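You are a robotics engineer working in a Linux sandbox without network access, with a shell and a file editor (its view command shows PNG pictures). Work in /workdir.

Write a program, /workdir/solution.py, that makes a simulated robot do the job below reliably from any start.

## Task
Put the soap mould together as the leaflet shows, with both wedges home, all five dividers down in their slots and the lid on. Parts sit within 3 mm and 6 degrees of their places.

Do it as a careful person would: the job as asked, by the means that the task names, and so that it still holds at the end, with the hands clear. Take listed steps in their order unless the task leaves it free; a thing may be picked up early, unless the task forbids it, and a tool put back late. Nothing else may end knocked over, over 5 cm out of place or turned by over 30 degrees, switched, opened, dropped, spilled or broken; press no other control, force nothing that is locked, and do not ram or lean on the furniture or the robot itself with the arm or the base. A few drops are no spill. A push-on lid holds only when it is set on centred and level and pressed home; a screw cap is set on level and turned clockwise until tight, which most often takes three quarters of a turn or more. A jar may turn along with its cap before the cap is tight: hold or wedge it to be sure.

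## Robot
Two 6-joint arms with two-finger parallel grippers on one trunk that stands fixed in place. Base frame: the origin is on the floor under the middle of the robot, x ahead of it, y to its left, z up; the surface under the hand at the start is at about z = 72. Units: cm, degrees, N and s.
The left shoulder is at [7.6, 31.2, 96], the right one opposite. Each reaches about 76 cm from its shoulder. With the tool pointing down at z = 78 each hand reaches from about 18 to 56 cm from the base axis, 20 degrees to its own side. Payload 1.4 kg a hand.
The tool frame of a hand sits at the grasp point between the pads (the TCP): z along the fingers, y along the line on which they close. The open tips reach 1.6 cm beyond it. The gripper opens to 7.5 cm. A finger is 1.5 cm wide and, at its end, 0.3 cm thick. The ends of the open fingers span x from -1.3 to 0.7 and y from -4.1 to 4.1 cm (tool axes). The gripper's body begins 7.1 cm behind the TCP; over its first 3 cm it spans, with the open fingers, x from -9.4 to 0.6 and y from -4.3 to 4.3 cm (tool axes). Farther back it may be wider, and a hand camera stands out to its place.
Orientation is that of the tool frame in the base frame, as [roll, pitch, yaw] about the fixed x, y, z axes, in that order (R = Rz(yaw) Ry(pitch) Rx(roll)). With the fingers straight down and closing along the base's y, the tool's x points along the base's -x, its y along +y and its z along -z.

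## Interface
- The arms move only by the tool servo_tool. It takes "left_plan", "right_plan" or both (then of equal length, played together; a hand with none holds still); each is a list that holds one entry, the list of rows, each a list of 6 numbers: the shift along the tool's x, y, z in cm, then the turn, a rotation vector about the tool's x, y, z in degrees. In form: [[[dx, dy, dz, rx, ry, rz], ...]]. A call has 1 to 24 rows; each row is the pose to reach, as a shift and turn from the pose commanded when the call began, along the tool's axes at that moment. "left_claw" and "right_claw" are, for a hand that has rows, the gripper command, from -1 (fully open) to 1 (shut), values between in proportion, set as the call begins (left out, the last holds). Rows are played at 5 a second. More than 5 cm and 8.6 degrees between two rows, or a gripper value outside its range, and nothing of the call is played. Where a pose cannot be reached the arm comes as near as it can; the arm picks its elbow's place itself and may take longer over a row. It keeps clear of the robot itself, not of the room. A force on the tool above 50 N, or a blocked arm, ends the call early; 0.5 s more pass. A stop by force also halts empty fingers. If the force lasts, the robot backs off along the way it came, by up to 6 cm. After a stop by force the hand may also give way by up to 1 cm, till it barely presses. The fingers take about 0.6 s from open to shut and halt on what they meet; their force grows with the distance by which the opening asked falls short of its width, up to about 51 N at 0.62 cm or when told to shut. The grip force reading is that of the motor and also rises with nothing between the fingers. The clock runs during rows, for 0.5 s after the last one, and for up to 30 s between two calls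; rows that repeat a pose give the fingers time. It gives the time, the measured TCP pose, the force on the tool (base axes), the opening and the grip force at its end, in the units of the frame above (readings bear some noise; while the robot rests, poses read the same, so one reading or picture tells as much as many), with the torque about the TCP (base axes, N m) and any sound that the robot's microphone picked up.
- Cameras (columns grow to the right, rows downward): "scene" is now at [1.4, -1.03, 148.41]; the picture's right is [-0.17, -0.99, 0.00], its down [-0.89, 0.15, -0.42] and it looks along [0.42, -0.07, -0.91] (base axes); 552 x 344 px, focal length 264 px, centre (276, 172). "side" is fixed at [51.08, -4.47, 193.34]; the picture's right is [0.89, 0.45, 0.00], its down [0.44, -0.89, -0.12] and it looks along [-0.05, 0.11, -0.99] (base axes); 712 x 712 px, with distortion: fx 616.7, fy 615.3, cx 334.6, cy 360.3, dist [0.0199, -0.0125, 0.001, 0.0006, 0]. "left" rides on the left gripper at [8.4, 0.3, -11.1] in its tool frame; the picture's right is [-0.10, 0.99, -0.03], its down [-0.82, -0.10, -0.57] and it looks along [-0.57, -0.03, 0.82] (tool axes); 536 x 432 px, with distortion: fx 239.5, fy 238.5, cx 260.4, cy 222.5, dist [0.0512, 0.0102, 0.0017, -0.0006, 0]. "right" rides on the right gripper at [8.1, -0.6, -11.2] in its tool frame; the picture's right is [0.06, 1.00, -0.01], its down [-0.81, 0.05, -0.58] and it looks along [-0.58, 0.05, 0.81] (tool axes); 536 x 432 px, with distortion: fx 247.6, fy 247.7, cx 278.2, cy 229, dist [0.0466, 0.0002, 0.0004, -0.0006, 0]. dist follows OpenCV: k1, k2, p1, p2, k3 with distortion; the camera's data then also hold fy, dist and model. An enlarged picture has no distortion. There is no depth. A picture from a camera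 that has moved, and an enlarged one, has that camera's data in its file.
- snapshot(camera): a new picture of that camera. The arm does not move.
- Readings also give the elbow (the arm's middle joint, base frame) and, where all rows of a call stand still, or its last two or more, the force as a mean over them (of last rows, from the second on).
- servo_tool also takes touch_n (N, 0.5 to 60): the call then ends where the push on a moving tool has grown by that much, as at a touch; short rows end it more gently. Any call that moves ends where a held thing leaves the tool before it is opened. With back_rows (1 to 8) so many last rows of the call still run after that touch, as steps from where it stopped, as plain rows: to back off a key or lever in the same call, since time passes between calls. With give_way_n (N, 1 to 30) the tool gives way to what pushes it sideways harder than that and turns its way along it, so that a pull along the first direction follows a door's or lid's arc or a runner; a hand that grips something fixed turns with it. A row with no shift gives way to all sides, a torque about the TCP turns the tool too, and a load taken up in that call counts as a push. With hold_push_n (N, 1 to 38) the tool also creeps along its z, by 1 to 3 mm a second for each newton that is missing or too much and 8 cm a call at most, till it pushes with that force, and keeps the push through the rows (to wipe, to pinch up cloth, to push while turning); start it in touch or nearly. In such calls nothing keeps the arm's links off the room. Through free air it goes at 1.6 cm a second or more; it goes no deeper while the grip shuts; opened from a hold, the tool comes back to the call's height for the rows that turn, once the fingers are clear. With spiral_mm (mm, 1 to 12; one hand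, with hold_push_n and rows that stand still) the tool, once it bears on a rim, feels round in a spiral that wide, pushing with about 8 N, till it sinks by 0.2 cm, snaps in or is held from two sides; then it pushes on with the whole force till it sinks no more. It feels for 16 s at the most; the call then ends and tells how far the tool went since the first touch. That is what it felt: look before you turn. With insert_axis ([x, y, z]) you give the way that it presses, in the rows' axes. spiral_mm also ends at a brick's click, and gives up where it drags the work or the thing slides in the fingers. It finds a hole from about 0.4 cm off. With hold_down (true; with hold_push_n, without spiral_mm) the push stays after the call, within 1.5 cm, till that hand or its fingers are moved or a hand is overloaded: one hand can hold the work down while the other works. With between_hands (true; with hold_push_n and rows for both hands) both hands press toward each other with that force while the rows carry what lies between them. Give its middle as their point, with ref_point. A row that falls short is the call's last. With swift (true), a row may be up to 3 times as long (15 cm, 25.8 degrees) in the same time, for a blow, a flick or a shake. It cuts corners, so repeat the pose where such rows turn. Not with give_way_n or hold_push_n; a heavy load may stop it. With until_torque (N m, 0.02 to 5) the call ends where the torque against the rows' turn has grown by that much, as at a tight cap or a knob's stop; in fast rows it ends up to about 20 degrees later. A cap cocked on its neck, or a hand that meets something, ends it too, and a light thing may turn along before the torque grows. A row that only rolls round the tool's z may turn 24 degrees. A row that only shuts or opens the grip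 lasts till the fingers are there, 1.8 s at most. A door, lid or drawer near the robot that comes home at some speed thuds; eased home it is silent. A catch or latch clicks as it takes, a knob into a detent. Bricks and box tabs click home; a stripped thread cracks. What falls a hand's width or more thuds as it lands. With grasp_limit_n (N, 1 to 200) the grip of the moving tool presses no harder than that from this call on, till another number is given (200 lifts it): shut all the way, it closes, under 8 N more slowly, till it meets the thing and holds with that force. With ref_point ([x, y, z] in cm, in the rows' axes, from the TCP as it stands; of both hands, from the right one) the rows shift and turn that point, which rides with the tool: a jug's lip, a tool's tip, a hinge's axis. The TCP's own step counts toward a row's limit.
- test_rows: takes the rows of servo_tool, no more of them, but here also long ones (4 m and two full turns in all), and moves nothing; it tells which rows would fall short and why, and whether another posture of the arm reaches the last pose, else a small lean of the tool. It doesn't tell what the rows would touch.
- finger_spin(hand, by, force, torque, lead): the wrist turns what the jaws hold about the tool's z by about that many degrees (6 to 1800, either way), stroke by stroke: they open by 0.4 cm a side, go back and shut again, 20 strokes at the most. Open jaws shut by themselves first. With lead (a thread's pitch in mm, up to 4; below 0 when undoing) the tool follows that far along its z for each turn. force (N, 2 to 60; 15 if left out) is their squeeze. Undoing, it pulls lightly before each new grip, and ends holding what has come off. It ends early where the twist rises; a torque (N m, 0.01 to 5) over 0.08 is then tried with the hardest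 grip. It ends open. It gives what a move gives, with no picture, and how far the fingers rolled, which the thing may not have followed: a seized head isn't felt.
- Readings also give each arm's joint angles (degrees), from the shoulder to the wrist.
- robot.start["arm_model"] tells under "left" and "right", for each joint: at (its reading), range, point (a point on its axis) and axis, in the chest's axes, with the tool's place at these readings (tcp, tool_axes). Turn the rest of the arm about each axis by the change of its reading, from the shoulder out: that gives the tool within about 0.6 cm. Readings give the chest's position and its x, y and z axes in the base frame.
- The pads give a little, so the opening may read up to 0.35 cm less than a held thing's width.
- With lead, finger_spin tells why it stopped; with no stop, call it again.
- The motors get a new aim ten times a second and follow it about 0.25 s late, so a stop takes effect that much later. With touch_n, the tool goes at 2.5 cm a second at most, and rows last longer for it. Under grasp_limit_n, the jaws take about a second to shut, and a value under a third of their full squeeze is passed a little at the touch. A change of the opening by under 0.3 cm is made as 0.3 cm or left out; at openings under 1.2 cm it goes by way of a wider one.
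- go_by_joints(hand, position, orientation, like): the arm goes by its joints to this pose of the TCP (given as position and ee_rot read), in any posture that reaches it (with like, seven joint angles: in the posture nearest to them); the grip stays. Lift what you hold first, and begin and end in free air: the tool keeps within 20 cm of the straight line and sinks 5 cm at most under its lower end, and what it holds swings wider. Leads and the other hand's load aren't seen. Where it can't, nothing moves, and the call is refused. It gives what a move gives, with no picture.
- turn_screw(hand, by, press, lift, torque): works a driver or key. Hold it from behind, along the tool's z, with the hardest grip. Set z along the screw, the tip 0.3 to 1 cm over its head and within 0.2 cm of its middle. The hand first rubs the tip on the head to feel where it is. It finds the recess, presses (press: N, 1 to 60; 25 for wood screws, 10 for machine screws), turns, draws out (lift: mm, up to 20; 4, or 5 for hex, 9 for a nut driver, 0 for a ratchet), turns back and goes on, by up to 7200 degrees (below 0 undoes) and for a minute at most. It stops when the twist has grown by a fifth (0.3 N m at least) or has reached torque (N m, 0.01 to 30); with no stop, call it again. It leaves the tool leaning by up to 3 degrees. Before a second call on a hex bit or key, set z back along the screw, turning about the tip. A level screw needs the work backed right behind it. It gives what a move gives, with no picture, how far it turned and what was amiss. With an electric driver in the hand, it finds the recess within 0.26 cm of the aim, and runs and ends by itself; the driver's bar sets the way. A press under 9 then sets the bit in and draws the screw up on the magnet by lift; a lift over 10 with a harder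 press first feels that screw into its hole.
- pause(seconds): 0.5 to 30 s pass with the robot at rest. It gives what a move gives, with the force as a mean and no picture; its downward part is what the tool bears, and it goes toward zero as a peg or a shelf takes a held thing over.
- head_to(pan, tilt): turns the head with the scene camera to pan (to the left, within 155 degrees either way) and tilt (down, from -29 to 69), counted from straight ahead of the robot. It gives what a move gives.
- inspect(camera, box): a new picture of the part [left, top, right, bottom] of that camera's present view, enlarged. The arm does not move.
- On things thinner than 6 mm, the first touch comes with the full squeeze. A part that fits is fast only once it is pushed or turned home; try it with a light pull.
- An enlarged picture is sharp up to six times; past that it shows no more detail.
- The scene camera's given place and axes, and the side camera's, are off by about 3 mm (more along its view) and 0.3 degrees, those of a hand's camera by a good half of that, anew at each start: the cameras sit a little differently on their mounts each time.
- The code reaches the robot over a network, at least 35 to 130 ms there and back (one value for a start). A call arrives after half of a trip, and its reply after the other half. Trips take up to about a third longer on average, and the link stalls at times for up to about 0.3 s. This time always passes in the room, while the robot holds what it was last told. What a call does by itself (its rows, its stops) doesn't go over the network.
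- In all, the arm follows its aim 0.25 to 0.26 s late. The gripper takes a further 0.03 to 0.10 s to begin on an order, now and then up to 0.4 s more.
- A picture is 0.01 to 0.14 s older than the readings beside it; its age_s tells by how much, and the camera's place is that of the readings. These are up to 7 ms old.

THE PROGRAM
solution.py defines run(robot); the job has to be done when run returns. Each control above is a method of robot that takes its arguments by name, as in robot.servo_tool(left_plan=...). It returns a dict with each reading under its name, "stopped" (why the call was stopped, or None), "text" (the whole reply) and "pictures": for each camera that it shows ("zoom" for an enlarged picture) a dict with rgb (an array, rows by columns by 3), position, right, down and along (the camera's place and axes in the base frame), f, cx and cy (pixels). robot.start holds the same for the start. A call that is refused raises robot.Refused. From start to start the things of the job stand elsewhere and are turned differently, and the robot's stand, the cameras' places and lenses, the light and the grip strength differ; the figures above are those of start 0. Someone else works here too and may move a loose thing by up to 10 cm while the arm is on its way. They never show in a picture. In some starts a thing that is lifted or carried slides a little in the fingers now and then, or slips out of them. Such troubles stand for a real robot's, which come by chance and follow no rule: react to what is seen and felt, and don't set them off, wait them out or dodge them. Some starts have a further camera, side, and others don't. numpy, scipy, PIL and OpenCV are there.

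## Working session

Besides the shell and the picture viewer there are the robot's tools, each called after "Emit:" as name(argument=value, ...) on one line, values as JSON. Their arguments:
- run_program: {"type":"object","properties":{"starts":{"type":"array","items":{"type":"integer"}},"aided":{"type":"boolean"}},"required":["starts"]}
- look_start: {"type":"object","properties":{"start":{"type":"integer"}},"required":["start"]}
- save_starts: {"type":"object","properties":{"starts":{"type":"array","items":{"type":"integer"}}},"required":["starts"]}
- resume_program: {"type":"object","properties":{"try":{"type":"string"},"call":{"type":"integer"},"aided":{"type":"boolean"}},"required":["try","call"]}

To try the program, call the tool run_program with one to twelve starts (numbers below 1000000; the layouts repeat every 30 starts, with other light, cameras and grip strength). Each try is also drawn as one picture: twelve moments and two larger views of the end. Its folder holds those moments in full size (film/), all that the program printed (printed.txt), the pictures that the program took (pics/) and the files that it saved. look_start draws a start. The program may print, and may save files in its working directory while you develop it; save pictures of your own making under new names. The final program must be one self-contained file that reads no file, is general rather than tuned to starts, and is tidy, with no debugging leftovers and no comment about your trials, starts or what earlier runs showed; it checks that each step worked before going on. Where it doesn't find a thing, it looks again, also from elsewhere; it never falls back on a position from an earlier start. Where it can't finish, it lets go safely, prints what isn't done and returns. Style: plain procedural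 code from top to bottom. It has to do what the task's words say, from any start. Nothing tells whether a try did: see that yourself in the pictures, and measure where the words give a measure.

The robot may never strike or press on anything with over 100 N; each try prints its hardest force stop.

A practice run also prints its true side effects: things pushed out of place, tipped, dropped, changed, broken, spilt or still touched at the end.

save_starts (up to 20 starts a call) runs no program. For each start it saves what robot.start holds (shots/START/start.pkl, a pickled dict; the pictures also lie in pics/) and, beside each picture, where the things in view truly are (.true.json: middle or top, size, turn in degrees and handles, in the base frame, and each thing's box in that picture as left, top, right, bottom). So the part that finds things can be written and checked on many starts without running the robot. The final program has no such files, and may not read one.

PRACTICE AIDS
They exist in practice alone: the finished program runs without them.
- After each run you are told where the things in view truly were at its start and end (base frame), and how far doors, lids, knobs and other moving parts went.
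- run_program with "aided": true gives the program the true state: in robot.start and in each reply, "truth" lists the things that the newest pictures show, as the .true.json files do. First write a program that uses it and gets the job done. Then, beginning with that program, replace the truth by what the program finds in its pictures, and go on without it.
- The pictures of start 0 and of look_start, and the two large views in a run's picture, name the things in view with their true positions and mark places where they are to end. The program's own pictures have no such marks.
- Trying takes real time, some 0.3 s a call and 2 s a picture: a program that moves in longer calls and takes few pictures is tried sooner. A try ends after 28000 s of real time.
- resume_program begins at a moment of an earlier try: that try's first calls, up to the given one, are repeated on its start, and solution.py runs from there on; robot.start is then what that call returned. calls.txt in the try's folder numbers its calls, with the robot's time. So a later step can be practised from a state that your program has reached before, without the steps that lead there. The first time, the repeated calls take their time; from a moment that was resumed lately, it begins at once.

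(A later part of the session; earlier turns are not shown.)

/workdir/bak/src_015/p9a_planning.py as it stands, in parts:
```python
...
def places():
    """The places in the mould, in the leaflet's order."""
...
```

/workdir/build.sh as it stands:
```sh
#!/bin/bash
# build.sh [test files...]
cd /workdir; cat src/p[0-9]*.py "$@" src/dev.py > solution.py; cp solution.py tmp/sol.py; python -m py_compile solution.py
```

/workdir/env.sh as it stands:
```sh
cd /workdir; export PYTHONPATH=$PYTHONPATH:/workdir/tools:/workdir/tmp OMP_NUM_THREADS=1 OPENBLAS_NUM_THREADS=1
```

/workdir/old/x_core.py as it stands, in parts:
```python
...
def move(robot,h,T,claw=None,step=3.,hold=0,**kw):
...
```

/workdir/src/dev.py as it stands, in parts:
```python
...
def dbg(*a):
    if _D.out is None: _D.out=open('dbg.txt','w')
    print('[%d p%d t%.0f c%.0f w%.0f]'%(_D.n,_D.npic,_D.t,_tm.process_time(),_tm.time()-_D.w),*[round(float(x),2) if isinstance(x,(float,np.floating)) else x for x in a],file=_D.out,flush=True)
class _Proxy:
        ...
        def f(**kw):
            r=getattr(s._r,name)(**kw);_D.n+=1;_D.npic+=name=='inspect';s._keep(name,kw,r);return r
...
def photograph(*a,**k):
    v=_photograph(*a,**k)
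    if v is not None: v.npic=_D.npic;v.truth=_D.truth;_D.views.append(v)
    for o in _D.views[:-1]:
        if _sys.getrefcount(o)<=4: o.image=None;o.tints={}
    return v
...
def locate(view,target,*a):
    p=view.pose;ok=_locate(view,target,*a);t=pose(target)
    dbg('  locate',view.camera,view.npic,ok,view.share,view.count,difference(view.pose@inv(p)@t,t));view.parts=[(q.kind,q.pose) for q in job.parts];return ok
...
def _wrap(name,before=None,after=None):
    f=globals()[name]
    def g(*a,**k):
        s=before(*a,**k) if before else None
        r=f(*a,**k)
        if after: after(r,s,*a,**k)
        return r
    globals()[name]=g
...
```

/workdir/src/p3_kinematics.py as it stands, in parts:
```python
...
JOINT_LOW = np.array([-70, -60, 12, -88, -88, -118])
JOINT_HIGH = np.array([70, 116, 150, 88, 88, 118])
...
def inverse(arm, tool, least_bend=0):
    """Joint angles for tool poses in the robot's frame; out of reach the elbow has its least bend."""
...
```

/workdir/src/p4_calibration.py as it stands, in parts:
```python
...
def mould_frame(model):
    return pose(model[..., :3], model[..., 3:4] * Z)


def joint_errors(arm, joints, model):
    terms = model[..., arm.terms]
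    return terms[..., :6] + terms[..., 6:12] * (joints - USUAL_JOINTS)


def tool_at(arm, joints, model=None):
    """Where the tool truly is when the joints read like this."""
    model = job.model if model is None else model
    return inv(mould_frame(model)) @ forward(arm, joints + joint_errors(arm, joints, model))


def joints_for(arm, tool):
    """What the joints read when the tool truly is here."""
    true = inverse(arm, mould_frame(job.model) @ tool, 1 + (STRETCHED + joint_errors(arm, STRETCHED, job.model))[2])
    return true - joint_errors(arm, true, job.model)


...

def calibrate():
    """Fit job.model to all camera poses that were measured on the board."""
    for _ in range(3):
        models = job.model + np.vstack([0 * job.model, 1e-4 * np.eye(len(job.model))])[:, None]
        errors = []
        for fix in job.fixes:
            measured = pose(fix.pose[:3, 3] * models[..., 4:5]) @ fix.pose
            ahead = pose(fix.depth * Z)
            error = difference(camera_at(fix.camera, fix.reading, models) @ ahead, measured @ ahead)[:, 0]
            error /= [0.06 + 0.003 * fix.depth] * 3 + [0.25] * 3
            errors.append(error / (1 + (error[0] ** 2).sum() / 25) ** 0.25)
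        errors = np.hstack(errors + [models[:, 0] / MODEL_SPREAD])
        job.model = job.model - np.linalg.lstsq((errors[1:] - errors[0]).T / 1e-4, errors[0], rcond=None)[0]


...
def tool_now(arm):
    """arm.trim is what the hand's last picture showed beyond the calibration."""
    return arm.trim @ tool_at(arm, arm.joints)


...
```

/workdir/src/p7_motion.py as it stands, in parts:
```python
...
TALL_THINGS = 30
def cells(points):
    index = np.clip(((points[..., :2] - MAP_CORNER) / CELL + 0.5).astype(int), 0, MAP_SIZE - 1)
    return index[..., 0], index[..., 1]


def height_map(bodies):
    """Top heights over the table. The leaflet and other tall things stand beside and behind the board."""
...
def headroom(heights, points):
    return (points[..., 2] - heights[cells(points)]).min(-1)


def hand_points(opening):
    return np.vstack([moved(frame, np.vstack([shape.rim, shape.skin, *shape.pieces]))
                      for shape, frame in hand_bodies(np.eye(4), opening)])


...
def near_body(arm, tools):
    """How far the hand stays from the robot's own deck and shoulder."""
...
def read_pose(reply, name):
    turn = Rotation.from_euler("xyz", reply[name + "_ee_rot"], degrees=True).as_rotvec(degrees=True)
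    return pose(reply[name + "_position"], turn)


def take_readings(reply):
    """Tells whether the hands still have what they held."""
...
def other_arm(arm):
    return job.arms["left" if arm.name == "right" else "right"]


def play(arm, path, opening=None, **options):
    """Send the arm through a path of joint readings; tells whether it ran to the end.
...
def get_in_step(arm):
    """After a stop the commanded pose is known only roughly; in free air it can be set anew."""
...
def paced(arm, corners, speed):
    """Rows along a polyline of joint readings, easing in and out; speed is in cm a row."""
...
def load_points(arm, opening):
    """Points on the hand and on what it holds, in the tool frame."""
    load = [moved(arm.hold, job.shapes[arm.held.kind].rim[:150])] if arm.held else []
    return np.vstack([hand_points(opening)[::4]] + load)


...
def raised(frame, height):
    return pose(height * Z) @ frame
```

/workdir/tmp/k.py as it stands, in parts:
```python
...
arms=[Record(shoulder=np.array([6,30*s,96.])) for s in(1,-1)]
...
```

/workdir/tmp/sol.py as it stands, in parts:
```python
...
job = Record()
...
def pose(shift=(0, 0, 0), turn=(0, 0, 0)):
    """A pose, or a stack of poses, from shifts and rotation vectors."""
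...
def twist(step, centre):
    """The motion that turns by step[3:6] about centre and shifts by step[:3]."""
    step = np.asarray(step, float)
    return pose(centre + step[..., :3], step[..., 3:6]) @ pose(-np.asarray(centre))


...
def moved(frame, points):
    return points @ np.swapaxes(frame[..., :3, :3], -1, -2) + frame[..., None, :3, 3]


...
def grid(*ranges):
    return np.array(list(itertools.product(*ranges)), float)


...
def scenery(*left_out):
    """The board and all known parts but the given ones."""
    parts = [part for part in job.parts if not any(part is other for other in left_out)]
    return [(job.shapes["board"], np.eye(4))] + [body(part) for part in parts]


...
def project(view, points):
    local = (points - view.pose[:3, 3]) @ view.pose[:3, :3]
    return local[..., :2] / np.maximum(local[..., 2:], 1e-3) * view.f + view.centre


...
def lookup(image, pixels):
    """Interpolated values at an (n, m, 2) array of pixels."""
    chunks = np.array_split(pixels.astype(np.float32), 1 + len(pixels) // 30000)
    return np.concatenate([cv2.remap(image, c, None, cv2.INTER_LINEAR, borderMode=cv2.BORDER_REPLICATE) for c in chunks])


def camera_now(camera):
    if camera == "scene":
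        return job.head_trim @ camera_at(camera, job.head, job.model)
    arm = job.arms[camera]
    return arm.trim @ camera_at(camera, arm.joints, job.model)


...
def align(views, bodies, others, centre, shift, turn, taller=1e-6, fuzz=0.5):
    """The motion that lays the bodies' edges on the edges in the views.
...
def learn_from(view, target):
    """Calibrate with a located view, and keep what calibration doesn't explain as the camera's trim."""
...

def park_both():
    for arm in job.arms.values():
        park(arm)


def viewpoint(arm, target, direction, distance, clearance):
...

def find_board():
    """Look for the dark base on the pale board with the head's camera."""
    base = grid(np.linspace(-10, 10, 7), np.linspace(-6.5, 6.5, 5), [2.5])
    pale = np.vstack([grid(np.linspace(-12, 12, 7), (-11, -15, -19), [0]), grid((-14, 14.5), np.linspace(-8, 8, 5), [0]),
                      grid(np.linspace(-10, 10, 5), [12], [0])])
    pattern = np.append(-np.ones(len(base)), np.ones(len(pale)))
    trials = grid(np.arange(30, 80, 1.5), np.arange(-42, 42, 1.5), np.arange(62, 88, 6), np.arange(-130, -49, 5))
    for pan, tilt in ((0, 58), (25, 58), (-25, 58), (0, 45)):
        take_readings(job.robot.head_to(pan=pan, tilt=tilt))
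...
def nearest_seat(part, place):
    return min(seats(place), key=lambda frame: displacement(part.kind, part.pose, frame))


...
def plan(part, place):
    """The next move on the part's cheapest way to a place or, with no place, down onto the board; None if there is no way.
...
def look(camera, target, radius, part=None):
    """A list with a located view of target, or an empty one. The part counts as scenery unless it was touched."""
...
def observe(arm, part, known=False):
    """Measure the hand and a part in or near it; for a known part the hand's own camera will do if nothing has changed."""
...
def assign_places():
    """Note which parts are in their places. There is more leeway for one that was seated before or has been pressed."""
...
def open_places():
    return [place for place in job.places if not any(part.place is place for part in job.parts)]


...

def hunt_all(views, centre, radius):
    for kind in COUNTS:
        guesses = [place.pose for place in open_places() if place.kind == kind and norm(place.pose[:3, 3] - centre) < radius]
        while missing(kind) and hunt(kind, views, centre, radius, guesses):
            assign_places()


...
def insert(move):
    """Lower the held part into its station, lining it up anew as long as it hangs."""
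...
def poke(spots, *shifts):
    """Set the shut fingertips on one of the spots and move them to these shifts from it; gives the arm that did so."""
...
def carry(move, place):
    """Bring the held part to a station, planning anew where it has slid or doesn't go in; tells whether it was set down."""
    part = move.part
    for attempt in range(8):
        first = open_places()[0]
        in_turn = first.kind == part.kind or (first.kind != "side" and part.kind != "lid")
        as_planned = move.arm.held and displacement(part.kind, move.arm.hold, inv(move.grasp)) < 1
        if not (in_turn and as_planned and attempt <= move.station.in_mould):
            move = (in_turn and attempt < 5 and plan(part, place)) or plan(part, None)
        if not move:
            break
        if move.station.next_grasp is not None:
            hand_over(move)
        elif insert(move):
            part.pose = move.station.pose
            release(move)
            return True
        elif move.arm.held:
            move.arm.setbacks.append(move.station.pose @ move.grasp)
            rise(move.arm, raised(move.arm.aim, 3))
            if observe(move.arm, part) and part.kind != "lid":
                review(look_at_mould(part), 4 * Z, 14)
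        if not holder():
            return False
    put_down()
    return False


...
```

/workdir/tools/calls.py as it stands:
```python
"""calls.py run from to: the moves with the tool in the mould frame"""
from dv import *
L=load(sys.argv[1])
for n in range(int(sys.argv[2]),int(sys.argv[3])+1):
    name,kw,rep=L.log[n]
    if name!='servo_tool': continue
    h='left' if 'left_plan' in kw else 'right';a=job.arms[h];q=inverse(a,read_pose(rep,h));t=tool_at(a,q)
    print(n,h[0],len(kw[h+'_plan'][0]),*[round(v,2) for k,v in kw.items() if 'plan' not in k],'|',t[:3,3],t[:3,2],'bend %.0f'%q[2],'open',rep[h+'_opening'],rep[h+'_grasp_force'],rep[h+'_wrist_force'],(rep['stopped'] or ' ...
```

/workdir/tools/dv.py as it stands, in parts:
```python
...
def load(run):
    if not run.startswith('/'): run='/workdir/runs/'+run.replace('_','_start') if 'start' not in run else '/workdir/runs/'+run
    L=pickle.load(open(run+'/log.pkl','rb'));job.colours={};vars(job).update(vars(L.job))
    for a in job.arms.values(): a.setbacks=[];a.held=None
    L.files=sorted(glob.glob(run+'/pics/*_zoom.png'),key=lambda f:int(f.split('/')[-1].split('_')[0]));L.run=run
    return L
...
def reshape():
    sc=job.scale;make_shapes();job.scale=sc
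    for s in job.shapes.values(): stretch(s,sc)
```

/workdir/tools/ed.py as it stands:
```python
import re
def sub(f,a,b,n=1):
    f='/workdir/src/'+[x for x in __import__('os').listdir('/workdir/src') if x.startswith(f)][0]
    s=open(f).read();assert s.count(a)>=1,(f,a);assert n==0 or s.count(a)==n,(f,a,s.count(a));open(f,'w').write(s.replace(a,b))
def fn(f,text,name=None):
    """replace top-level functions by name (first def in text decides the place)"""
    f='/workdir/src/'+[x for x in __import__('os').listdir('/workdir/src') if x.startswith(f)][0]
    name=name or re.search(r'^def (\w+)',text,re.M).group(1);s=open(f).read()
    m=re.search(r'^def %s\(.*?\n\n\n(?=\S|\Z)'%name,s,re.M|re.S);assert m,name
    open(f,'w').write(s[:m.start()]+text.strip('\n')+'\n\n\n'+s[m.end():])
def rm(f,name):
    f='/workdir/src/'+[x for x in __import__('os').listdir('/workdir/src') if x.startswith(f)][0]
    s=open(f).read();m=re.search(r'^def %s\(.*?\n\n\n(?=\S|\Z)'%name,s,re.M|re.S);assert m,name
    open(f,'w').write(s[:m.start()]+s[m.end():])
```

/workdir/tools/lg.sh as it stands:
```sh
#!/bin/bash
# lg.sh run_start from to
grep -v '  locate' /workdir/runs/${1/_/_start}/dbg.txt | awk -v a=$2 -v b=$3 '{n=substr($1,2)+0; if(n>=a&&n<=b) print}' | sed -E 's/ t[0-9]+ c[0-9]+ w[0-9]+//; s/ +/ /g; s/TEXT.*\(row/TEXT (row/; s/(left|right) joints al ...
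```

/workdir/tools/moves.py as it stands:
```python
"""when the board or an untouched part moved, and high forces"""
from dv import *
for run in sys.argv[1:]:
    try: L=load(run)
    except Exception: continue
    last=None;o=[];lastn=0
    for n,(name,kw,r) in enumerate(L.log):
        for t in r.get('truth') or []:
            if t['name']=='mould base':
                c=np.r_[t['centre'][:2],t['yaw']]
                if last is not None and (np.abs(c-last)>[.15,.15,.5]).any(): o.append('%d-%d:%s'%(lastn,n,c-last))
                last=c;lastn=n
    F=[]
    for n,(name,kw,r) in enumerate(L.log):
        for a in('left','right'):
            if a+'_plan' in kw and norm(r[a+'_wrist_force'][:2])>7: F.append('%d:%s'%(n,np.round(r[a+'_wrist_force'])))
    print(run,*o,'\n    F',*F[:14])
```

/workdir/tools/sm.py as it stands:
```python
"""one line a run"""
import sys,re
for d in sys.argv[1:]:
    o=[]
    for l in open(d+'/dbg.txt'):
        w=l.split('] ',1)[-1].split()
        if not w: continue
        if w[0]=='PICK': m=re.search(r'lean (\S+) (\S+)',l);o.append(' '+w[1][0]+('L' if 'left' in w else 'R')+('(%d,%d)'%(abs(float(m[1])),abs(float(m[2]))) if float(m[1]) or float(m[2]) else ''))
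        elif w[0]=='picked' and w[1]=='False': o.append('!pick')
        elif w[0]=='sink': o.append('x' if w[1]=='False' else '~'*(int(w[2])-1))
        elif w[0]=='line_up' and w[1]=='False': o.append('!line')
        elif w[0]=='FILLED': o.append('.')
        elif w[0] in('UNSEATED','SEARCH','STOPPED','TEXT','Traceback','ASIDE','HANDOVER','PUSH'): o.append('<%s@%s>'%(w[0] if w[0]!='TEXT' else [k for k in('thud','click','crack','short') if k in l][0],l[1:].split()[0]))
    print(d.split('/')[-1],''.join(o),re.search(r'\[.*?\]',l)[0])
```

```bash
. /workdir/env.sh; python - <<'E'
from ed import *
fn('p7','''
def route(arm, goal, opening):
    """The corners, as joint readings, of a short path to goal that stays above everything; None if all would hit something."""
    ends, other, count = np.array([arm.command - arm.sag, joints_for(arm, goal)]), other_arm(arm), 60
    points = np.vstack([load_points(arm, arm.opening), hand_points(opening)[1::4]])
    heights = height_map(scenery(arm.held, other.held))
    wide, tight = ndimage.maximum_filter(heights, 17), ndimage.maximum_filter(heights * (heights < TALL_THINGS), 5)
    other_hand = KDTree(moved(tool_now(other), load_points(other, other.opening)))
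    mean = np.clip([[0.8, 0.2], [0.2, 0.8]] @ ends, JOINT_LOW, JOINT_HIGH)
    scatter = np.abs(ends[1] - ends[0]) * 0.15 + [3, 8, 8, 5, 3, 0]
    share = np.linspace(0, 1, 10, endpoint=False)[:, None]
    for width in 3 * [1, 0.7, 0.5, 0.3]:
        vias = mean + width * scatter * job.rng.normal(size=(count, 2, 6))
        vias[:9] = joints_for(arm, raised(tool_at(arm, mean), width * grid((0, 4, 10), (0, 4, 10))[..., None]))
        vias[9:12] = joints_for(arm, raised(tool_at(arm, ends), width * np.reshape((4, 8, 14), (3, 1, 1))))
        corners = np.insert(np.clip(vias, JOINT_LOW + 4, JOINT_HIGH - 4), (0, 2), ends, 1)
        paths = (corners[:, :-1, None] * (1 - share) + corners[:, 1:, None] * share).reshape(count, -1, 6)
        tools = tool_at(arm, np.concatenate([paths, corners[:, -1:]], 1))
        swept = moved(tools, points)
        apart = other_hand.query(swept[:, :, ::9], distance_upper_bound=9)[0].min(-1)
        gap = np.min([headroom(wide, swept), 2 + near_body(arm, tools), apart - 6], 0)
        clear = headroom(tight, swept) > 0.2
        risk = 1 + 2 * np.clip(3 - gap, 0, 7) ** 2 + 400 * ~clear
        steps = norm(np.diff(swept[:, :, ::20], axis=1), axis=-1).max(-1)
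        best = np.argmin((steps * np.maximum(risk[:, 1:], risk[:, :-1])).sum(1))
        mean = corners[best, 1:3]
        if width < 0.4 and clear[best, clear[best].argmax():].all():
            return corners[best]
    return None


def travel(arm, goal, opening=None):
    """Bring the tool to goal through the air; tells whether it got there."""
    if not arm.in_step:
        get_in_step(arm)
    corners = route(arm, goal, opening or arm.opening)
    if corners is None:
        return False
    arm.trim, arm.aim = np.eye(4), goal
    return play(arm, paced(arm, corners, 4 if arm.held is None else 3), opening)
''','travel')
fn('p8','''
def spot_board():
    """Look for the dark base on the pale board in a picture from the head; tells whether it was found."""
    base = grid(np.linspace(-10, 10, 7), np.linspace(-6.5, 6.5, 5), [2.5])
    pale = np.vstack([grid(np.linspace(-12, 12, 7), (-11, -15, -19), [0]), grid((-14, 14.5), np.linspace(-8, 8, 5), [0]),
                      grid(np.linspace(-10, 10, 5), [12], [0])])
    pattern = np.append(-np.ones(len(base)), np.ones(len(pale)))
    trials = grid(np.arange(30, 80, 1.5), np.arange(-42, 42, 1.5), np.arange(62, 88, 6), np.arange(-130, -49, 5))
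    before = job.model.copy()
    job.model[:4], job.head_trim = 0, np.eye(4)
    view = photograph("scene")
    light = cv2.GaussianBlur(view.image[..., 1], (0, 0), 1.2)
    match = []
    for chunk in np.array_split(trials, 30):
        values = lookup(light, project(view, moved(mould_frame(chunk), np.vstack([base, pale]))))
        match.extend(values @ (pattern - pattern.mean()) / (values.std(1) + 0.15))
    match = np.array(match)
    for _ in range(3):
        job.model[:4] = best = trials[match.argmax()]
        match[norm(trials[:, :2] - best[:2], axis=1) < 8] = -np.inf
        close = photograph("scene", -5 * Y, 26)
        if close is None:
            continue
        for _ in range(3):
            close.pose = camera_now("scene")
            move_mould_frame(align([close], scenery(), [], 0 * Z, np.array([1.2, 2, 3]), np.array([0.3, 0.3, 2.5]), 0.03).motion)
        close.pose = camera_now("scene")
        if locate(close, 0 * Z, 0.4, 0.3) and (close.share > 0.6 or not job.fixes):
            job.model = before if job.fixes else job.model
            learn_from(close, 0 * Z)
            return True
    job.model = before
    return False


def find_board():
    for pan, tilt in ((0, 58), (25, 58), (-25, 58), (0, 45)):
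        take_readings(job.robot.head_to(pan=pan, tilt=tilt))
        if spot_board():
            return True
    return False
''','find_board')
sub('p4','''def joint_errors(''','''def move_mould_frame(motion):
    frame = mould_frame(job.model) @ motion
    job.model[:4] = *frame[:3, 3], np.degrees(np.arctan2(frame[1, 0], frame[0, 0]))


def joint_errors(''')
sub('p5','''        calibrate()
        for arm''','''        move_mould_frame(inv(twist(step, 0 * Z)))
        for arm''')
sub('p9b','''def hunt_all(''','''def check_board():
    """Find the board anew if the head's camera doesn't show it where it was; tells whether it is known."""
    return bool(look("scene", -5 * Y, 26)) or spot_board()


def hunt_all(''')
sub('p9b','''        park_both()
        views = [view for camera in ("scene", *job.arms) for view in look(camera, target, 20)]
''','''        park_both()
        if not check_board():
            return
        views = [view for camera in ("scene", *job.arms) for view in look(camera, target, 20)]
''')
sub('p9c','''            if observe(move.arm, part) and part.kind != "lid":
                review''','''            if not observe(move.arm, part):
                if not check_board():
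                    break
            elif part.kind != "lid":
                review''')
E
cat >> src/dev.py <<'E'
def _routed(r,s,arm,goal,opening):
    if r is None: dbg('NOROUTE',arm.name,goal[:3,3]);return
    T=tool_at(arm,np.vstack([np.linspace(a,b,15) for a,b in zip(r,r[1:])]));P=moved(T,load_points(arm,max(opening,arm.opening)))
    H=height_map(scenery(arm.held,other_arm(arm).held));g=headroom(ndimage.maximum_filter(H*(H<30),9),P);z=headroom(H,P)
    if g.min()<1.2 or z.min()<0: dbg(' route',arm.name,arm.held and arm.held.kind,'gap',g[0],g.min(),g.argmin(),g[-1],'zone',z.min(),(z<0).sum())
_wrap('route',None,_routed)
_wrap('spot_board',None,lambda r,s:dbg('SPOT',r,job.model[:4]) if job.parts else 0)
E
sed -i "s/'HANDOVER','PUSH')/'HANDOVER','PUSH','NOROUTE','SPOT')/" tools/sm.py
cat > src/t_push.py <<'E'


def work_on(place, f=work_on):
    f(place)
    if place is job.places[3] and place.tries == 1:
        poke([(14.0, 0, 1.6)], 0 * Z, -6 * X)
    if place is job.places[8] and place.tries == 1:
        poke([(-14.0, 2, 1.6)], 0 * Z, 7 * X)
E
./build.sh src/t_push.py; cat > tmp/j.py <<'E'
from dv import *
L=load('022_28');reshape()
v=[v for v in L.views if v.npic==288][0]
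job.parts=[Record(kind=k,pose=p,place=None,misses=0,touched=False) for k,p in v.parts]
lid=[p for p in job.parts if p.kind=='lid'][0]
arm=job.arms['right']
j=inverse(arm,read_pose(L.log[615][2],'right'));t0=tool_at(arm,j)
arm.hold=inv(t0)@lid.pose;arm.held=lid;arm.command=j+arm.sag;arm.joints=j
H=height_map(scenery(lid))
for i in range(4):
    t=time.time();r=route(arm,raised(nearest_seat(lid,job.places[-1]),3.5)@inv(arm.hold),2.8)
    T=tool_at(arm,paced(arm,r,3));print(time.time()-t,headroom(H,moved(T,load_points(arm,2.8))))
E
python tmp/j.py
```

```text
[0 p0 t0 c1 w1]  route right lid gap 3.08 2.39 19 2.7 zone -26.71 3
0.34629392623901367 [ 3.6   3.47  3.78  5.63  7.48  3.17  4.66  6.09  7.55  8.97 10.41 11.87 13.43 11.54  9.17  6.94  4.77  3.39  4.5   4.5 ]
[0 p0 t0 c1 w1]  route right lid gap 3.08 2.7 44 2.7 zone -26.71 2
0.31949853897094727 [-25.91   4.6    5.06   5.92   7.71   4.98   7.51  10.11  11.86  12.05   9.98   8.18   6.87   5.1    3.8    3.06   4.5    4.5 ]
[0 p0 t0 c1 w1]  route right lid gap 3.08 2.7 44 2.7 zone -26.71 2
0.3379948139190674 [-25.97   4.41   4.51   5.25   8.07  10.95  13.82  11.93  14.62  17.29  19.81  22.73  24.71  22.57  20.18  17.74  15.41  13.41  10.93   8.79   6.68   4.64   3.35   4.5    4.5 ]
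[0 p0 t0 c2 w2]  route right lid gap 3.08 2.5 11 2.7 zone -26.71 2
0.3148338794708252 [-26.05   5.09   5.93   7.29   7.57   3.78   5.67   7.83   9.91  11.72  12.35  10.66   9.42   7.21   5.62   4.1    3.18   4.5    4.5 ]
```

Emit:
run_program(starts=[58,61], aided=true)

```text
start 58: the program ran to its end; ended at 822 s after 635 calls; force stops 0; side effects: none; picture: runs/023_start58/film.png
truly, at the start (base frame, cm): slotted side middle [47.9, 26.8, 72.6], turned 103.0 degrees; slotted side middle [42.3, 25.5, 72.6], turned 103.0 degrees; end board middle [31.0, 29.3, 72.0], turned 103.0 degrees; end board middle [32.2, 24.1, 72.0], turned 103.0 degrees; divider middle [40.9, -17.9, 72.0], turned 104.0 degrees; divider middle [42.1, -23.6, 72.0], turned 103.0 degrees; divider middle [42.0, -29.3, 72.0], turned 90.0 degrees; divider middle [43.9, -31.5, 72.0], turned 103.0 degrees; divider middle [44.5, -37.8, 72.0], turned 114.0 degrees; wedge middle [39.6, 18.5, 70.6], turned -89.0 degrees; wedge middle [34.8, 7.2, 70.6], turned -9.0 degrees; mould lid middle [65.2, -30.5, 71.3], turned 121.0 degrees; mould board middle [44.2, -1.2, 70.4], turned -77.0 degrees; mould base middle [49.8, 0.1, 71.7], turned -77.0 degrees
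truly, at the end (base frame, cm): slotted side middle [53.9, 2.4, 74.1], turned -76.0 degrees; slotted side middle [45.1, 0.2, 74.1], turned 104.0 degrees; end board middle [51.6, -7.2, 74.7], turned -76.0 degrees; end board middle [47.5, 9.9, 74.7], turned 104.0 degrees; divider middle [48.8, 4.1, 74.7], turned 104.0 degrees; divider middle [50.2, -1.4, 74.7], turned 104.0 degrees; divider middle [49.5, 1.3, 74.7], turned 104.0 degrees; divider middle [50.9, -4.1, 74.7], turned 104.0 degrees; divider middle [48.2, 6.8, 74.7], turned 104.0 degrees; wedge middle [44.6, -6.2, 73.3], turned -77.0 degrees; wedge middle [41.7, 5.9, 73.3], turned -76.0 degrees; mould lid middle [49.6, 1.3, 78.5], turned 104.0 degrees; limescale remover spray bottle middle [43.6, -56.2, 82.5], turned 87.0 degrees; mould leaflet middle [64.4, 43.2, 81.5], turned -78.0 degrees

start 61: the program ran to its end; ended at 749 s after 633 calls; force stops 0; side effects: none; picture: runs/023_start61/film.png
truly, at the start (base frame, cm): slotted side middle [46.5, 26.3, 72.2], turned 103.0 degrees; slotted side middle [40.9, 25.0, 72.2], turned 103.0 degrees; end board middle [29.6, 28.8, 71.6], turned 103.0 degrees; end board middle [30.8, 23.6, 71.6], turned 103.0 degrees; divider middle [39.3, -18.9, 71.6], turned 107.0 degrees; divider middle [40.6, -24.4, 71.6], turned 103.0 degrees; divider middle [41.1, -30.3, 71.6], turned 97.0 degrees; divider middle [42.4, -32.3, 71.6], turned 103.0 degrees; divider middle [43.4, -36.2, 71.6], turned 103.0 degrees; wedge middle [38.6, 16.2, 70.2], turned 168.0 degrees; wedge middle [34.3, 5.5, 70.2], turned 142.0 degrees; mould lid middle [66.8, -20.9, 70.7], turned -95.0 degrees; mould board middle [42.7, -1.9, 70.0], turned -77.0 degrees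; mould base middle [48.4, -0.5, 71.3], turned -77.0 degrees; mould leaflet middle [62.5, 42.3, 81.1], turned -75.0 degrees
truly, at the end (base frame, cm): slotted side middle [52.8, 0.5, 73.7], turned -77.0 degrees; slotted side middle [44.0, -1.6, 73.7], turned 103.0 degrees; end board middle [50.5, -9.1, 74.3], turned -76.0 degrees; end board middle [46.4, 8.1, 74.3], turned 104.0 degrees; divider middle [48.5, -0.5, 74.3], turned 104.0 degrees; divider middle [49.0, -3.3, 74.3], turned 104.0 degrees; divider middle [47.1, 4.9, 74.3], turned 104.0 degrees; divider middle [47.8, 2.2, 74.3], turned 104.0 degrees; divider middle [49.7, -6.0, 74.3], turned 104.0 degrees; wedge middle [40.6, 4.1, 72.9], turned -77.0 degrees; wedge middle [43.4, -8.1, 72.9], turned -77.0 degrees; mould lid middle [48.4, -0.6, 78.2], turned -77.0 degrees; mould leaflet middle [62.5, 42.3, 81.1], turned -75.0 degrees
```

```bash
. /workdir/env.sh; python tools/sm.py runs/023_*; for r in runs/023_*; do python tools/moves.py 023_${r#*start} | tail -12; grep -h "route\|ROUTE\|SPOT" $r/dbg.txt | cut -c1-120; done
```

```text
023_start58  sL(0,6)~~~. sL. eL. eL<PUSH@190> eR. wL wR. wL wL wL. dR. dR. dR.<PUSH@523> dR. dR. lR. [635 p286 t821 c117 w1162]
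023_start61  sL. sL. eL. eL.<PUSH@198> wL wR<NOROUTE@230>!pick wR<NOROUTE@233>!pick wR<NOROUTE@236>!pick wR wR. wL wL wL. dR. dR~. dR.<PUSH@514> dR. dR~. lR. [633 p302 t748 c118 w1075]
023_58 196-197:[-0.3  1.2  1. ] 
    F
[611 p273 t796 c113 w1126]  route right lid gap 4.69 2.73 44 2.73 zone -25.19 1
023_61 
    F
[230 p111 t313 c68 w458] NOROUTE right [  6.73 -12.63   6.68]
[233 p114 t313 c69 w461] NOROUTE right [  6.69 -12.65   6.65]
[236 p117 t313 c72 w466] NOROUTE right [  6.69 -12.65   6.66]
[239 p120 t313 c74 w472]  route right None gap 31.27 1.13 44 1.13 zone 3.26 0
[379 p181 t476 c90 w667]  route left wedge gap 1.15 1.15 0 2.15 zone 2.41 0
```

```bash
. /workdir/env.sh; tools/lg.sh 023_61 226 245; python tools/calls.py 023_61 198 208;  python tools/calls.py 023_58 190 200; python tools/calls.py 023_58 523 533; cat > tmp/j.py <<'E'
from dv import *
L=load('023_61');reshape()
v=[v for v in L.views if v.npic==111][0]
job.parts=[Record(kind=k,pose=p,place=None,misses=0,touched=False) for k,p in v.parts]
sol.assign_places()
for a in job.arms.values(): a.command=a.park+a.sag;a.joints=a.park
w=min([p for p in job.parts if p.kind=='wedge'],key=lambda p:norm(p.pose[:2,3]-[6.7,-12.6]))
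m=plan(w,open_places()[0]);t=w.pose@m.grasp;print(t,m.width,m.slack,m.cost,m.lift)
H=height_map(scenery())
P=moved(pose(np.array([6.73,-12.63,6.68])-t[:3,3])@t,load_points(m.arm,7.5))
for k in (1,3,5):
    g=P[:,2]-ndimage.maximum_filter(H,k)[cells(P)];print(g.min(),P[g.argmin()])
E
python tmp/j.py | tail -9
```

```text
[228 p111] track wedge True .9 [-.04 -.02 -.2 .11 -.11 .13] [109, 110, 111]
[230 p111] PICK wedge right [ 9.19 -13.07 1.3 ] w 2.29 slack .6 cost 12.89 lean .0 .0 to [-6.31 -6.54 3.81]
[230 p111] NOROUTE right [ 6.73 -12.63 6.68]
[230 p111] picked False 7.5
[233 p114] track wedge True .98 [-.01 .01 .03 -.41 .04 -.34] [112, 113, 114]
[233 p114] PICK wedge right [ 9.16 -13.07 1.3 ] w 2.29 slack .6 cost 21.9 lean .0 .0 to [-6.31 -6.54 3.81]
[233 p114] NOROUTE right [ 6.69 -12.65 6.65]
[233 p114] picked False 7.5
[236 p117] track wedge True .98 [-. -.01 -. .09 .03 .02] [115, 116, 117]
[236 p117] PICK wedge right [ 9.16 -13.07 1.3 ] w 2.29 slack .6 cost 30.9 lean .0 .0 to [-6.31 -6.54 3.81]
[236 p117] NOROUTE right [ 6.69 -12.65 6.66]
[236 p117] picked False 7.5
[239 p120] track wedge True .96 [-. .01 . -.19 -.03 .08] [118, 119, 120]
[239 p120] PICK wedge right [ 9.16 -13.08 1.3 ] w 2.29 slack 1.4 cost 36.73 lean .0 0 to [ 9. -13. 1.28]
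[239 p120] route right None gap 31.27 1.13 44 1.13 zone 3.26 0
[244 p123] track wedge True .97 [ .01 .02 -.01 .6 -.28 -.01] [121, 122, 123]
199 l 14 0.45 | [-29.96 -10.09  27.02] [ 0.61 -0.14 -0.78] bend 94 open 2.08 0.0 [0.8, 1.0, 0.0] 
200 l 13 0.45 | [-21.22  -6.08   6.99] [ 0.4  -0.46 -0.8 ] bend 81 open 2.08 0.2 [-1.6, 0.8, 0.4] 
201 l 4 | [-21.11  -6.08   5.11] [ 0.39 -0.46 -0.79] bend 80 open 2.08 0.0 [-1.0, 0.4, -0.3] 
205 l 5 | [-21.    -5.94   4.75] [ 0.38 -0.47 -0.79] bend 79 open 2.08 0.0 [-0.4, 0.7, 1.2] 
207 l 4 | [-20.99  -5.67   2.97] [ 0.38 -0.47 -0.79] bend 77 open 2.08 0.0 [-0.4, -0.3, 0.6] 
208 l 3 | [-20.97  -5.7    2.59] [ 0.39 -0.47 -0.79] bend 77 open 2.05 0.1 [-0.4, 1.9, 3.3] 
191 l 17 | [-33.73  -4.46  32.23] [ 0.69  0.11 -0.72] bend 83 open 2.06 0.1 [0.7, 0.5, 0.0] 
192 r 21 1.0 | [15.04 -0.42  7.32] [ 0.03  0.08 -1.  ] bend 49 open 0.0 43.0 [0.2, -0.5, 0.0] 
193 r 4 | [15.09 -0.35  5.35] [ 0.03  0.08 -1.  ] bend 50 open 0.0 42.8 [0.1, -0.1, -0.1] 
195 r 3 | [15.   -0.19  3.91] [ 0.04  0.07 -1.  ] bend 47 open 0.0 42.4 [-1.4, -1.0, 0.3] 
197 r 17 | [11.73 -0.07  2.82] [ 0.12  0.06 -0.99] bend 45 open 0.0 43.0 [0.0, -5.4, 2.2] 
198 r 7 | [ 9.37 -0.1   7.07] [ 0.06  0.07 -1.  ] bend 42 open 0.0 43.0 [-0.3, 0.0, 0.4] 
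199 r 2 | [ 9.38 -0.2   7.49] [ 0.06  0.06 -1.  ] bend 41 open 0.0 42.4 [-0.5, 0.3, 0.2] 
200 r 16 0.32 | [  3.23 -13.73  12.13] [-0.11 -0.02 -0.99] bend 65 open 2.5 0.1 [1.5, 1.4, -0.8] 
524 r 11 0.61 | [ 21.36 -13.35   9.07] [ 0.01  0.38 -0.92] bend 106 open 1.49 0.1 [-0.1, -0.9, 0.7] 
525 r 4 | [ 21.38 -13.27   7.82] [ 0.01  0.39 -0.92] bend 107 open 1.49 0.2 [0.3, 0.0, 0.5] 
529 r 5 | [ 21.25 -13.26   7.54] [-0.    0.38 -0.93] bend 106 open 1.49 0.1 [-0.2, 0.8, 0.5] 
531 r 6 | [ 21.27 -13.32   4.66] [-0.    0.38 -0.93] bend 108 open 1.49 0.1 [1.5, -0.1, -0.3] 
532 r 3 | [ 21.26 -13.35   4.06] [-0.    0.38 -0.93] bend 108 open 1.49 0.1 [0.1, -0.2, 0.6] 
533 r 2 200 1.0 | [ 21.22 -13.33   4.05] [-0.    0.38 -0.93] bend 108 open 0.19 59.6 [0.4, -0.7, 0.1] 
[0 p0 t0 c0 w0] FILLED end board [0.02 0.   0.89]
[0 p0 t0 c0 w0]  state s9/6 s6/3 e2/0 e2/0
[[  0.85  -0.17   0.49   6.73]
 [ -0.15  -0.99  -0.09 -12.64]
 [  0.5    0.    -0.87   2.68]
 [  0.     0.     0.     1.  ]] 2.2863587513119596 0.5974601699489424 12.894613327750328 4.0
-1.461987504666861 [-1.48 -5.02  6.49]
-1.630603627851416 [-2.81 -5.39  6.32]
-1.6326018854029813 [-2.81 -5.39  6.32]
```

```bash
. /workdir/env.sh; python - <<'E'
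from ed import *
sub('p7','''    points = np.vstack([load_points(arm, arm.opening), hand_points(opening)[1::4]])
    heights = height_map(scenery(arm.held, other.held))
''','''    points, heights = load_points(arm, opening), height_map(scenery(arm.held, other.held))
''')
sub('p7','hand_points(opening)[::4]] + load','hand_points(opening)[::3]] + load')
E
cat > src/t_push.py <<'E'


def work_on(place, f=work_on):
    f(place)
    if job.model[0] < 54 and place.tries == 1:
        if place is job.places[2]:
            poke([(14.0, 0, 1.0)], 0 * Z, -10 * X)
        if place is job.places[9]:
            poke([(-14.0, -4, 1.0)], 0 * Z, 12 * X)
E
./build.sh src/t_push.py; python - <<'E'
import json,glob
for s in (3,5,6,7,8,9,10,12,16,19,20,22,0,4,11,14,15):
    for f in glob.glob(f'/workdir/shots/{s}/**/*.true.json',recursive=True):
        T=json.load(open(f));T=T if isinstance(T,list) else T.get('things',T)
        b=[t for t in T if t['name']=='mould base']
        if b: print(s,b[0]['centre'],b[0]['yaw']);break
E
```

```text
3 [54.1, 7.4, 73.2] -89.0
5 [55.9, 11.2, 72.3] -80.0
6 [58.1, -18.0, 80.0] -104.0
7 [52.1, 13.0, 73.1] -76.0
8 [55.1, -7.4, 76.8] -93.0
9 [44.8, -22.9, 72.5] -101.0
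10 [46.9, 1.0, 75.4] -80.0
12 [55.7, -1.1, 76.1] -87.0
16 [47.9, -1.5, 74.0] -94.0
19 [50.8, -9.3, 72.5] -98.0
20 [55.5, -5.4, 71.3] -83.0
22 [53.1, 16.6, 73.7] -75.0
0 [56.6, -1.0, 75.4] -89.0
4 [53.2, -20.0, 70.8] -102.0
11 [59.5, -12.8, 78.1] -94.0
14 [55.6, -21.0, 73.7] -101.0
15 [59.5, -17.5, 72.1] -95.0
```

Emit:
run_program(starts=[65,66,67,68,69,70], aided=true)

```text
start 65: the program ran to its end; ended at 684 s after 572 calls; force stops 0; side effects: none; picture: runs/024_start65/film.png
truly, at the start (base frame, cm): slotted side middle [55.4, 37.5, 73.2], turned 100.0 degrees; slotted side middle [49.8, 36.5, 73.2], turned 100.0 degrees; end board middle [38.9, 40.8, 72.6], turned 100.0 degrees; end board middle [39.8, 35.6, 72.6], turned 100.0 degrees; divider middle [45.7, -10.0, 72.6], turned 94.0 degrees; divider middle [46.3, -13.4, 72.6], turned 86.0 degrees; divider middle [47.8, -15.7, 72.6], turned 100.0 degrees; divider middle [49.5, -17.6, 72.6], turned 92.0 degrees; divider middle [49.6, -21.6, 72.6], turned 98.0 degrees; wedge middle [40.7, 29.1, 72.3], turned -80.0 degrees; wedge middle [45.8, 27.0, 70.6], turned 102.0 degrees; mould lid middle [65.7, -21.3, 72.0], turned 127.0 degrees; mould board middle [50.3, 10.2, 70.9], turned -80.0 degrees; mould base middle [55.9, 11.2, 72.3], turned -80.0 degrees
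truly, at the end (base frame, cm): slotted side middle [51.5, 10.4, 74.8], turned 100.0 degrees; slotted side middle [60.3, 12.0, 74.8], turned -79.0 degrees; end board middle [54.3, 19.7, 75.4], turned 100.0 degrees; end board middle [57.5, 2.6, 75.4], turned 100.0 degrees; divider middle [54.9, 16.5, 75.4], turned 100.0 degrees; divider middle [55.4, 13.9, 75.4], turned 100.0 degrees; divider middle [56.9, 5.8, 75.4], turned 100.0 degrees; divider middle [56.4, 8.5, 75.4], turned 100.0 degrees; divider middle [55.9, 11.2, 75.4], turned 100.0 degrees; wedge middle [48.5, 16.0, 73.9], turned -79.0 degrees; wedge middle [50.7, 3.9, 73.9], turned -80.0 degrees; mould lid middle [56.0, 11.3, 79.3], turned 100.0 degrees; mould board middle [50.3, 10.2, 70.9], turned -80.0 degrees

start 66: the program ran to its end; ended at 1569 s after 1129 calls; force stops 0; side effects: none; picture: runs/024_start66/film.png
truly, at the start (base frame, cm): slotted side middle [68.4, 6.0, 80.9], turned 76.0 degrees; slotted side middle [62.9, 7.4, 80.9], turned 76.0 degrees; end board middle [54.8, 15.6, 80.3], turned 76.0 degrees; end board middle [52.7, 7.9, 80.3], turned 62.0 degrees; divider middle [41.5, -29.0, 80.3], turned 78.0 degrees; divider middle [41.7, -34.0, 80.3], turned 67.0 degrees; divider middle [42.1, -38.1, 80.3], turned 63.0 degrees; divider middle [38.1, -40.8, 80.3], turned 89.0 degrees; divider middle [36.2, -48.5, 80.3], turned 84.0 degrees; wedge middle [49.3, -5.8, 78.3], turned -107.0 degrees; wedge middle [55.4, -2.5, 78.8], turned -142.0 degrees; mould lid middle [53.6, -49.1, 79.7], turned -139.0 degrees; mould board middle [52.7, -16.7, 78.6], turned -104.0 degrees; mould base middle [58.1, -18.0, 80.0], turned -104.0 degrees
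truly, at the end (base frame, cm): slotted side middle [54.3, -17.4, 82.4], turned 75.0 degrees; slotted side middle [62.8, -19.7, 82.4], turned -105.0 degrees; end board middle [56.4, -26.9, 83.0], turned -105.0 degrees; end board middle [60.7, -10.3, 83.0], turned 75.0 degrees; divider middle [59.3, -16.0, 83.0], turned 75.0 degrees; divider middle [57.2, -23.8, 83.0], turned -105.0 degrees; divider middle [57.9, -21.2, 83.0], turned 75.0 degrees; divider middle [58.6, -18.6, 83.0], turned 75.0 degrees; divider middle [59.9, -13.3, 83.0], turned -105.0 degrees; wedge middle [50.8, -22.8, 81.6], turned -105.0 degrees; wedge middle [53.9, -11.1, 81.6], turned -105.0 degrees; mould lid middle [58.6, -18.5, 87.0], turned -104.0 degrees; toothpaste tube middle [21.9, -63.7, 84.0], turned -156.0 degrees
truly, parts that move: brown carton back bottom flap turns from 90 (shut) to 0 (open) degrees: 0 at the start, 0 to 0 on the way, 0 at the end; brown carton left bottom flap turns from 90 (shut) to 0 (open) degrees: 0 at the start, 0 to 0 on the way, 0 at the end; brown carton front bottom flap turns from 90 (shut) to 0 (open) degrees: 0 at the start, 0 to 0 on the way, 0 at the end

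start 67: the program ran to its end; ended at 682 s after 572 calls; force stops 0; side effects: none; picture: runs/024_start67/film.png
truly, at the start (base frame, cm): slotted side middle [50.0, 38.8, 73.9], turned 104.0 degrees; slotted side middle [44.6, 37.4, 73.9], turned 104.0 degrees; end board middle [33.7, 41.0, 73.3], turned 104.0 degrees; end board middle [34.9, 36.0, 73.3], turned 104.0 degrees; divider middle [43.8, -4.2, 73.3], turned 115.0 degrees; divider middle [45.1, -8.7, 73.3], turned 103.0 degrees; divider middle [44.9, -12.0, 73.3], turned 97.0 degrees; divider middle [45.8, -16.4, 73.3], turned 98.0 degrees; divider middle [47.9, -19.8, 73.3], turned 93.0 degrees; wedge middle [36.2, 29.6, 73.1], turned -76.0 degrees; wedge middle [42.2, 26.7, 71.8], turned -151.0 degrees; mould lid middle [68.1, -16.6, 72.6], turned 134.0 degrees; limescale remover spray bottle middle [33.7, 64.0, 83.8], turned 77.0 degrees; toothpaste tube middle [18.6, 57.5, 77.0], turned 106.0 degrees; mould leaflet middle [65.8, 54.4, 82.8], turned -74.0 degrees; mould board middle [46.7, 11.6, 71.7], turned -76.0 degrees
truly, at the end (base frame, cm): slotted side middle [56.4, 14.0, 75.5], turned -76.0 degrees; slotted side middle [47.9, 11.9, 75.5], turned 104.0 degrees; end board middle [50.1, 21.2, 76.1], turned 104.0 degrees; end board middle [54.3, 4.7, 76.1], turned 104.0 degrees; divider middle [50.9, 18.2, 76.1], turned 104.0 degrees; divider middle [52.2, 13.0, 76.1], turned 104.0 degrees; divider middle [51.5, 15.6, 76.1], turned 104.0 degrees; divider middle [52.9, 10.4, 76.1], turned 105.0 degrees; divider middle [53.5, 7.8, 76.1], turned 104.0 degrees; wedge middle [44.5, 17.2, 74.6], turned -76.0 degrees; wedge middle [47.5, 5.6, 74.6], turned -76.0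 degrees; mould lid middle [52.3, 13.1, 80.0], turned 104.0 degrees; limescale remover spray bottle middle [33.7, 64.0, 83.8], turned 77.0 degrees; toothpaste tube middle [18.6, 57.5, 77.0], turned 106.0 degrees

start 68: the program ran to its end; ended at 807 s after 631 calls; force stops 0; side effects: none; picture: runs/024_start68/film.png
truly, at the start (base frame, cm): slotted side middle [60.6, 17.8, 77.7], turned 87.0 degrees; slotted side middle [55.1, 18.1, 77.7], turned 87.0 degrees; end board middle [45.7, 24.7, 77.1], turned 87.0 degrees; end board middle [45.4, 19.6, 77.1], turned 87.0 degrees; divider middle [41.8, -22.2, 77.1], turned 84.0 degrees; divider middle [39.9, -29.0, 77.1], turned 88.0 degrees; divider middle [40.2, -32.9, 77.1], turned 87.0 degrees; divider middle [41.0, -35.0, 77.1], turned 87.0 degrees; divider middle [40.8, -38.9, 77.1], turned 87.0 degrees; wedge middle [48.7, 9.6, 75.5], turned 100.0 degrees; wedge middle [44.4, 8.1, 76.8], turned -93.0 degrees; mould lid middle [55.3, -31.6, 76.5], turned 78.0 degrees; toothpaste tube middle [33.5, 41.8, 80.7], turned 30.0 degrees; mould board middle [49.5, -7.1, 75.4], turned -93.0 degrees; mould base middle [55.1, -7.4, 76.8], turned -93.0 degrees
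truly, at the end (base frame, cm): slotted side middle [50.8, -7.1, 79.3], turned 87.0 degrees; slotted side middle [59.5, -7.7, 79.3], turned -93.0 degrees; end board middle [55.6, 1.1, 79.9], turned 86.0 degrees; end board middle [54.7, -15.9, 79.9], turned -94.0 degrees; divider middle [55.3, -4.7, 79.9], turned 86.0 degrees; divider middle [55.5, -2.0, 79.9], turned 86.0 degrees; divider middle [55.2, -7.4, 79.9], turned 86.0 degrees; divider middle [55.0, -10.1, 79.9], turned 86.0 degrees; divider middle [54.9, -12.7, 79.9], turned 86.0 degrees; wedge middle [48.5, -13.0, 78.4], turned -93.0 degrees; wedge middle [49.1, -1.1, 78.4], turned -93.0 degrees; mould lid middle [55.2, -7.3, 83.9], turned 87.0 degrees; toothpaste tube middle [33.5, 41.8, 80.7], turned 30.0 degrees

start 69: the program ran to its end; ended at 648 s after 513 calls; force stops 0; side effects: none; picture: runs/024_start69/film.png
truly, at the start (base frame, cm): slotted side middle [54.3, 2.6, 73.3], turned 79.0 degrees; slotted side middle [48.6, 3.7, 73.3], turned 79.0 degrees; end board middle [39.8, 12.0, 72.7], turned 79.0 degrees; end board middle [38.6, 4.1, 72.7], turned 78.0 degrees; divider middle [28.9, -38.8, 72.7], turned 82.0 degrees; divider middle [27.6, -41.6, 72.7], turned 79.0 degrees; divider middle [28.1, -44.2, 72.7], turned 75.0 degrees; divider middle [25.9, -49.6, 72.7], turned 79.0 degrees; divider middle [25.1, -53.7, 72.7], turned 79.0 degrees; wedge middle [37.0, 0.1, 72.5], turned -101.0 degrees; wedge middle [42.3, -3.0, 70.9], turned -168.0 degrees; mould lid middle [42.3, -56.4, 72.2], turned 166.0 degrees; mould board middle [39.0, -21.7, 71.2], turned -101.0 degrees; mould base middle [44.8, -22.9, 72.5], turned -101.0 degrees
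truly, at the end (base frame, cm): slotted side middle [40.3, -21.9, 74.8], turned 79.0 degrees; slotted side middle [49.3, -23.8, 74.8], turned -101.0 degrees; end board middle [43.1, -31.7, 75.3], turned 78.0 degrees; end board middle [46.5, -14.1, 75.3], turned 78.0 degrees; divider middle [45.9, -17.3, 75.3], turned 78.0 degrees; divider middle [44.7, -22.9, 75.3], turned 78.0 degrees; divider middle [45.3, -20.1, 75.3], turned 78.0 degrees; divider middle [44.2, -25.7, 75.3], turned 78.0 degrees; divider middle [43.7, -28.5, 75.3], turned 77.0 degrees; wedge middle [39.5, -15.3, 73.9], turned -101.0 degrees; wedge middle [37.0, -27.8, 73.9], turned -101.0 degrees; mould lid middle [44.8, -22.8, 79.0], turned 79.0 degrees; mould base middle [44.8, -22.9, 72.5], turned -101.0 degrees; mould board middle [39.0, -21.7, 71.2], turned -101.0 degrees; toothpaste tube middle [22.9, -71.1, 76.6], turned -154.0 degrees

start 70: the program ran to its end; ended at 779 s after 647 calls; force stops 0; side effects: none; picture: runs/024_start70/film.png
truly, at the start (base frame, cm): slotted side middle [46.7, 27.4, 76.3], turned 100.0 degrees; slotted side middle [41.1, 26.4, 76.3], turned 100.0 degrees; end board middle [30.2, 30.8, 75.7], turned 100.0 degrees; end board middle [31.1, 25.6, 75.7], turned 100.0 degrees; divider middle [36.4, -15.5, 75.7], turned 99.0 degrees; divider middle [37.9, -21.9, 75.7], turned 100.0 degrees; divider middle [37.5, -24.8, 75.7], turned 99.0 degrees; divider middle [37.4, -28.3, 75.7], turned 97.0 degrees; divider middle [39.9, -33.7, 75.7], turned 100.0 degrees; wedge middle [38.3, 15.2, 74.2], turned -147.0 degrees; wedge middle [37.0, 22.2, 74.2], turned -64.0 degrees; mould lid middle [53.2, -30.3, 75.1], turned 91.0 degrees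; mould board middle [41.3, 0.0, 74.1], turned -80.0 degrees; mould base middle [46.9, 1.0, 75.4], turned -80.0 degrees; roll-on deodorant middle [41.9, 53.1, 77.3], turned -131.0 degrees; mould leaflet middle [63.9, 45.4, 85.2], turned -80.0 degrees
truly, at the end (base frame, cm): slotted side middle [51.3, 1.8, 77.8], turned -80.0 degrees; slotted side middle [42.5, 0.3, 77.8], turned 100.0 degrees; end board middle [48.5, -7.5, 78.4], turned 100.0 degrees; end board middle [45.5, 9.5, 78.4], turned 100.0 degrees; divider middle [46.0, 6.5, 78.4], turned 100.0 degrees; divider middle [47.5, -1.6, 78.4], turned 100.0 degrees; divider middle [47.9, -4.4, 78.4], turned 100.0 degrees; divider middle [46.5, 3.8, 78.4], turned 100.0 degrees; divider middle [46.9, 1.1, 78.4], turned 100.0 degrees; wedge middle [41.6, -6.2, 77.0], turned -80.0 degrees; wedge middle [39.5, 5.9, 77.0], turned -80.0 degrees; mould lid middle [47.1, 1.0, 82.3], turned 100.0 degrees; roll-on deodorant middle [41.9, 53.1, 77.3], turned -131.0 degrees; mould leaflet middle [63.9, 45.4, 85.2], turned -80.0 degrees
```

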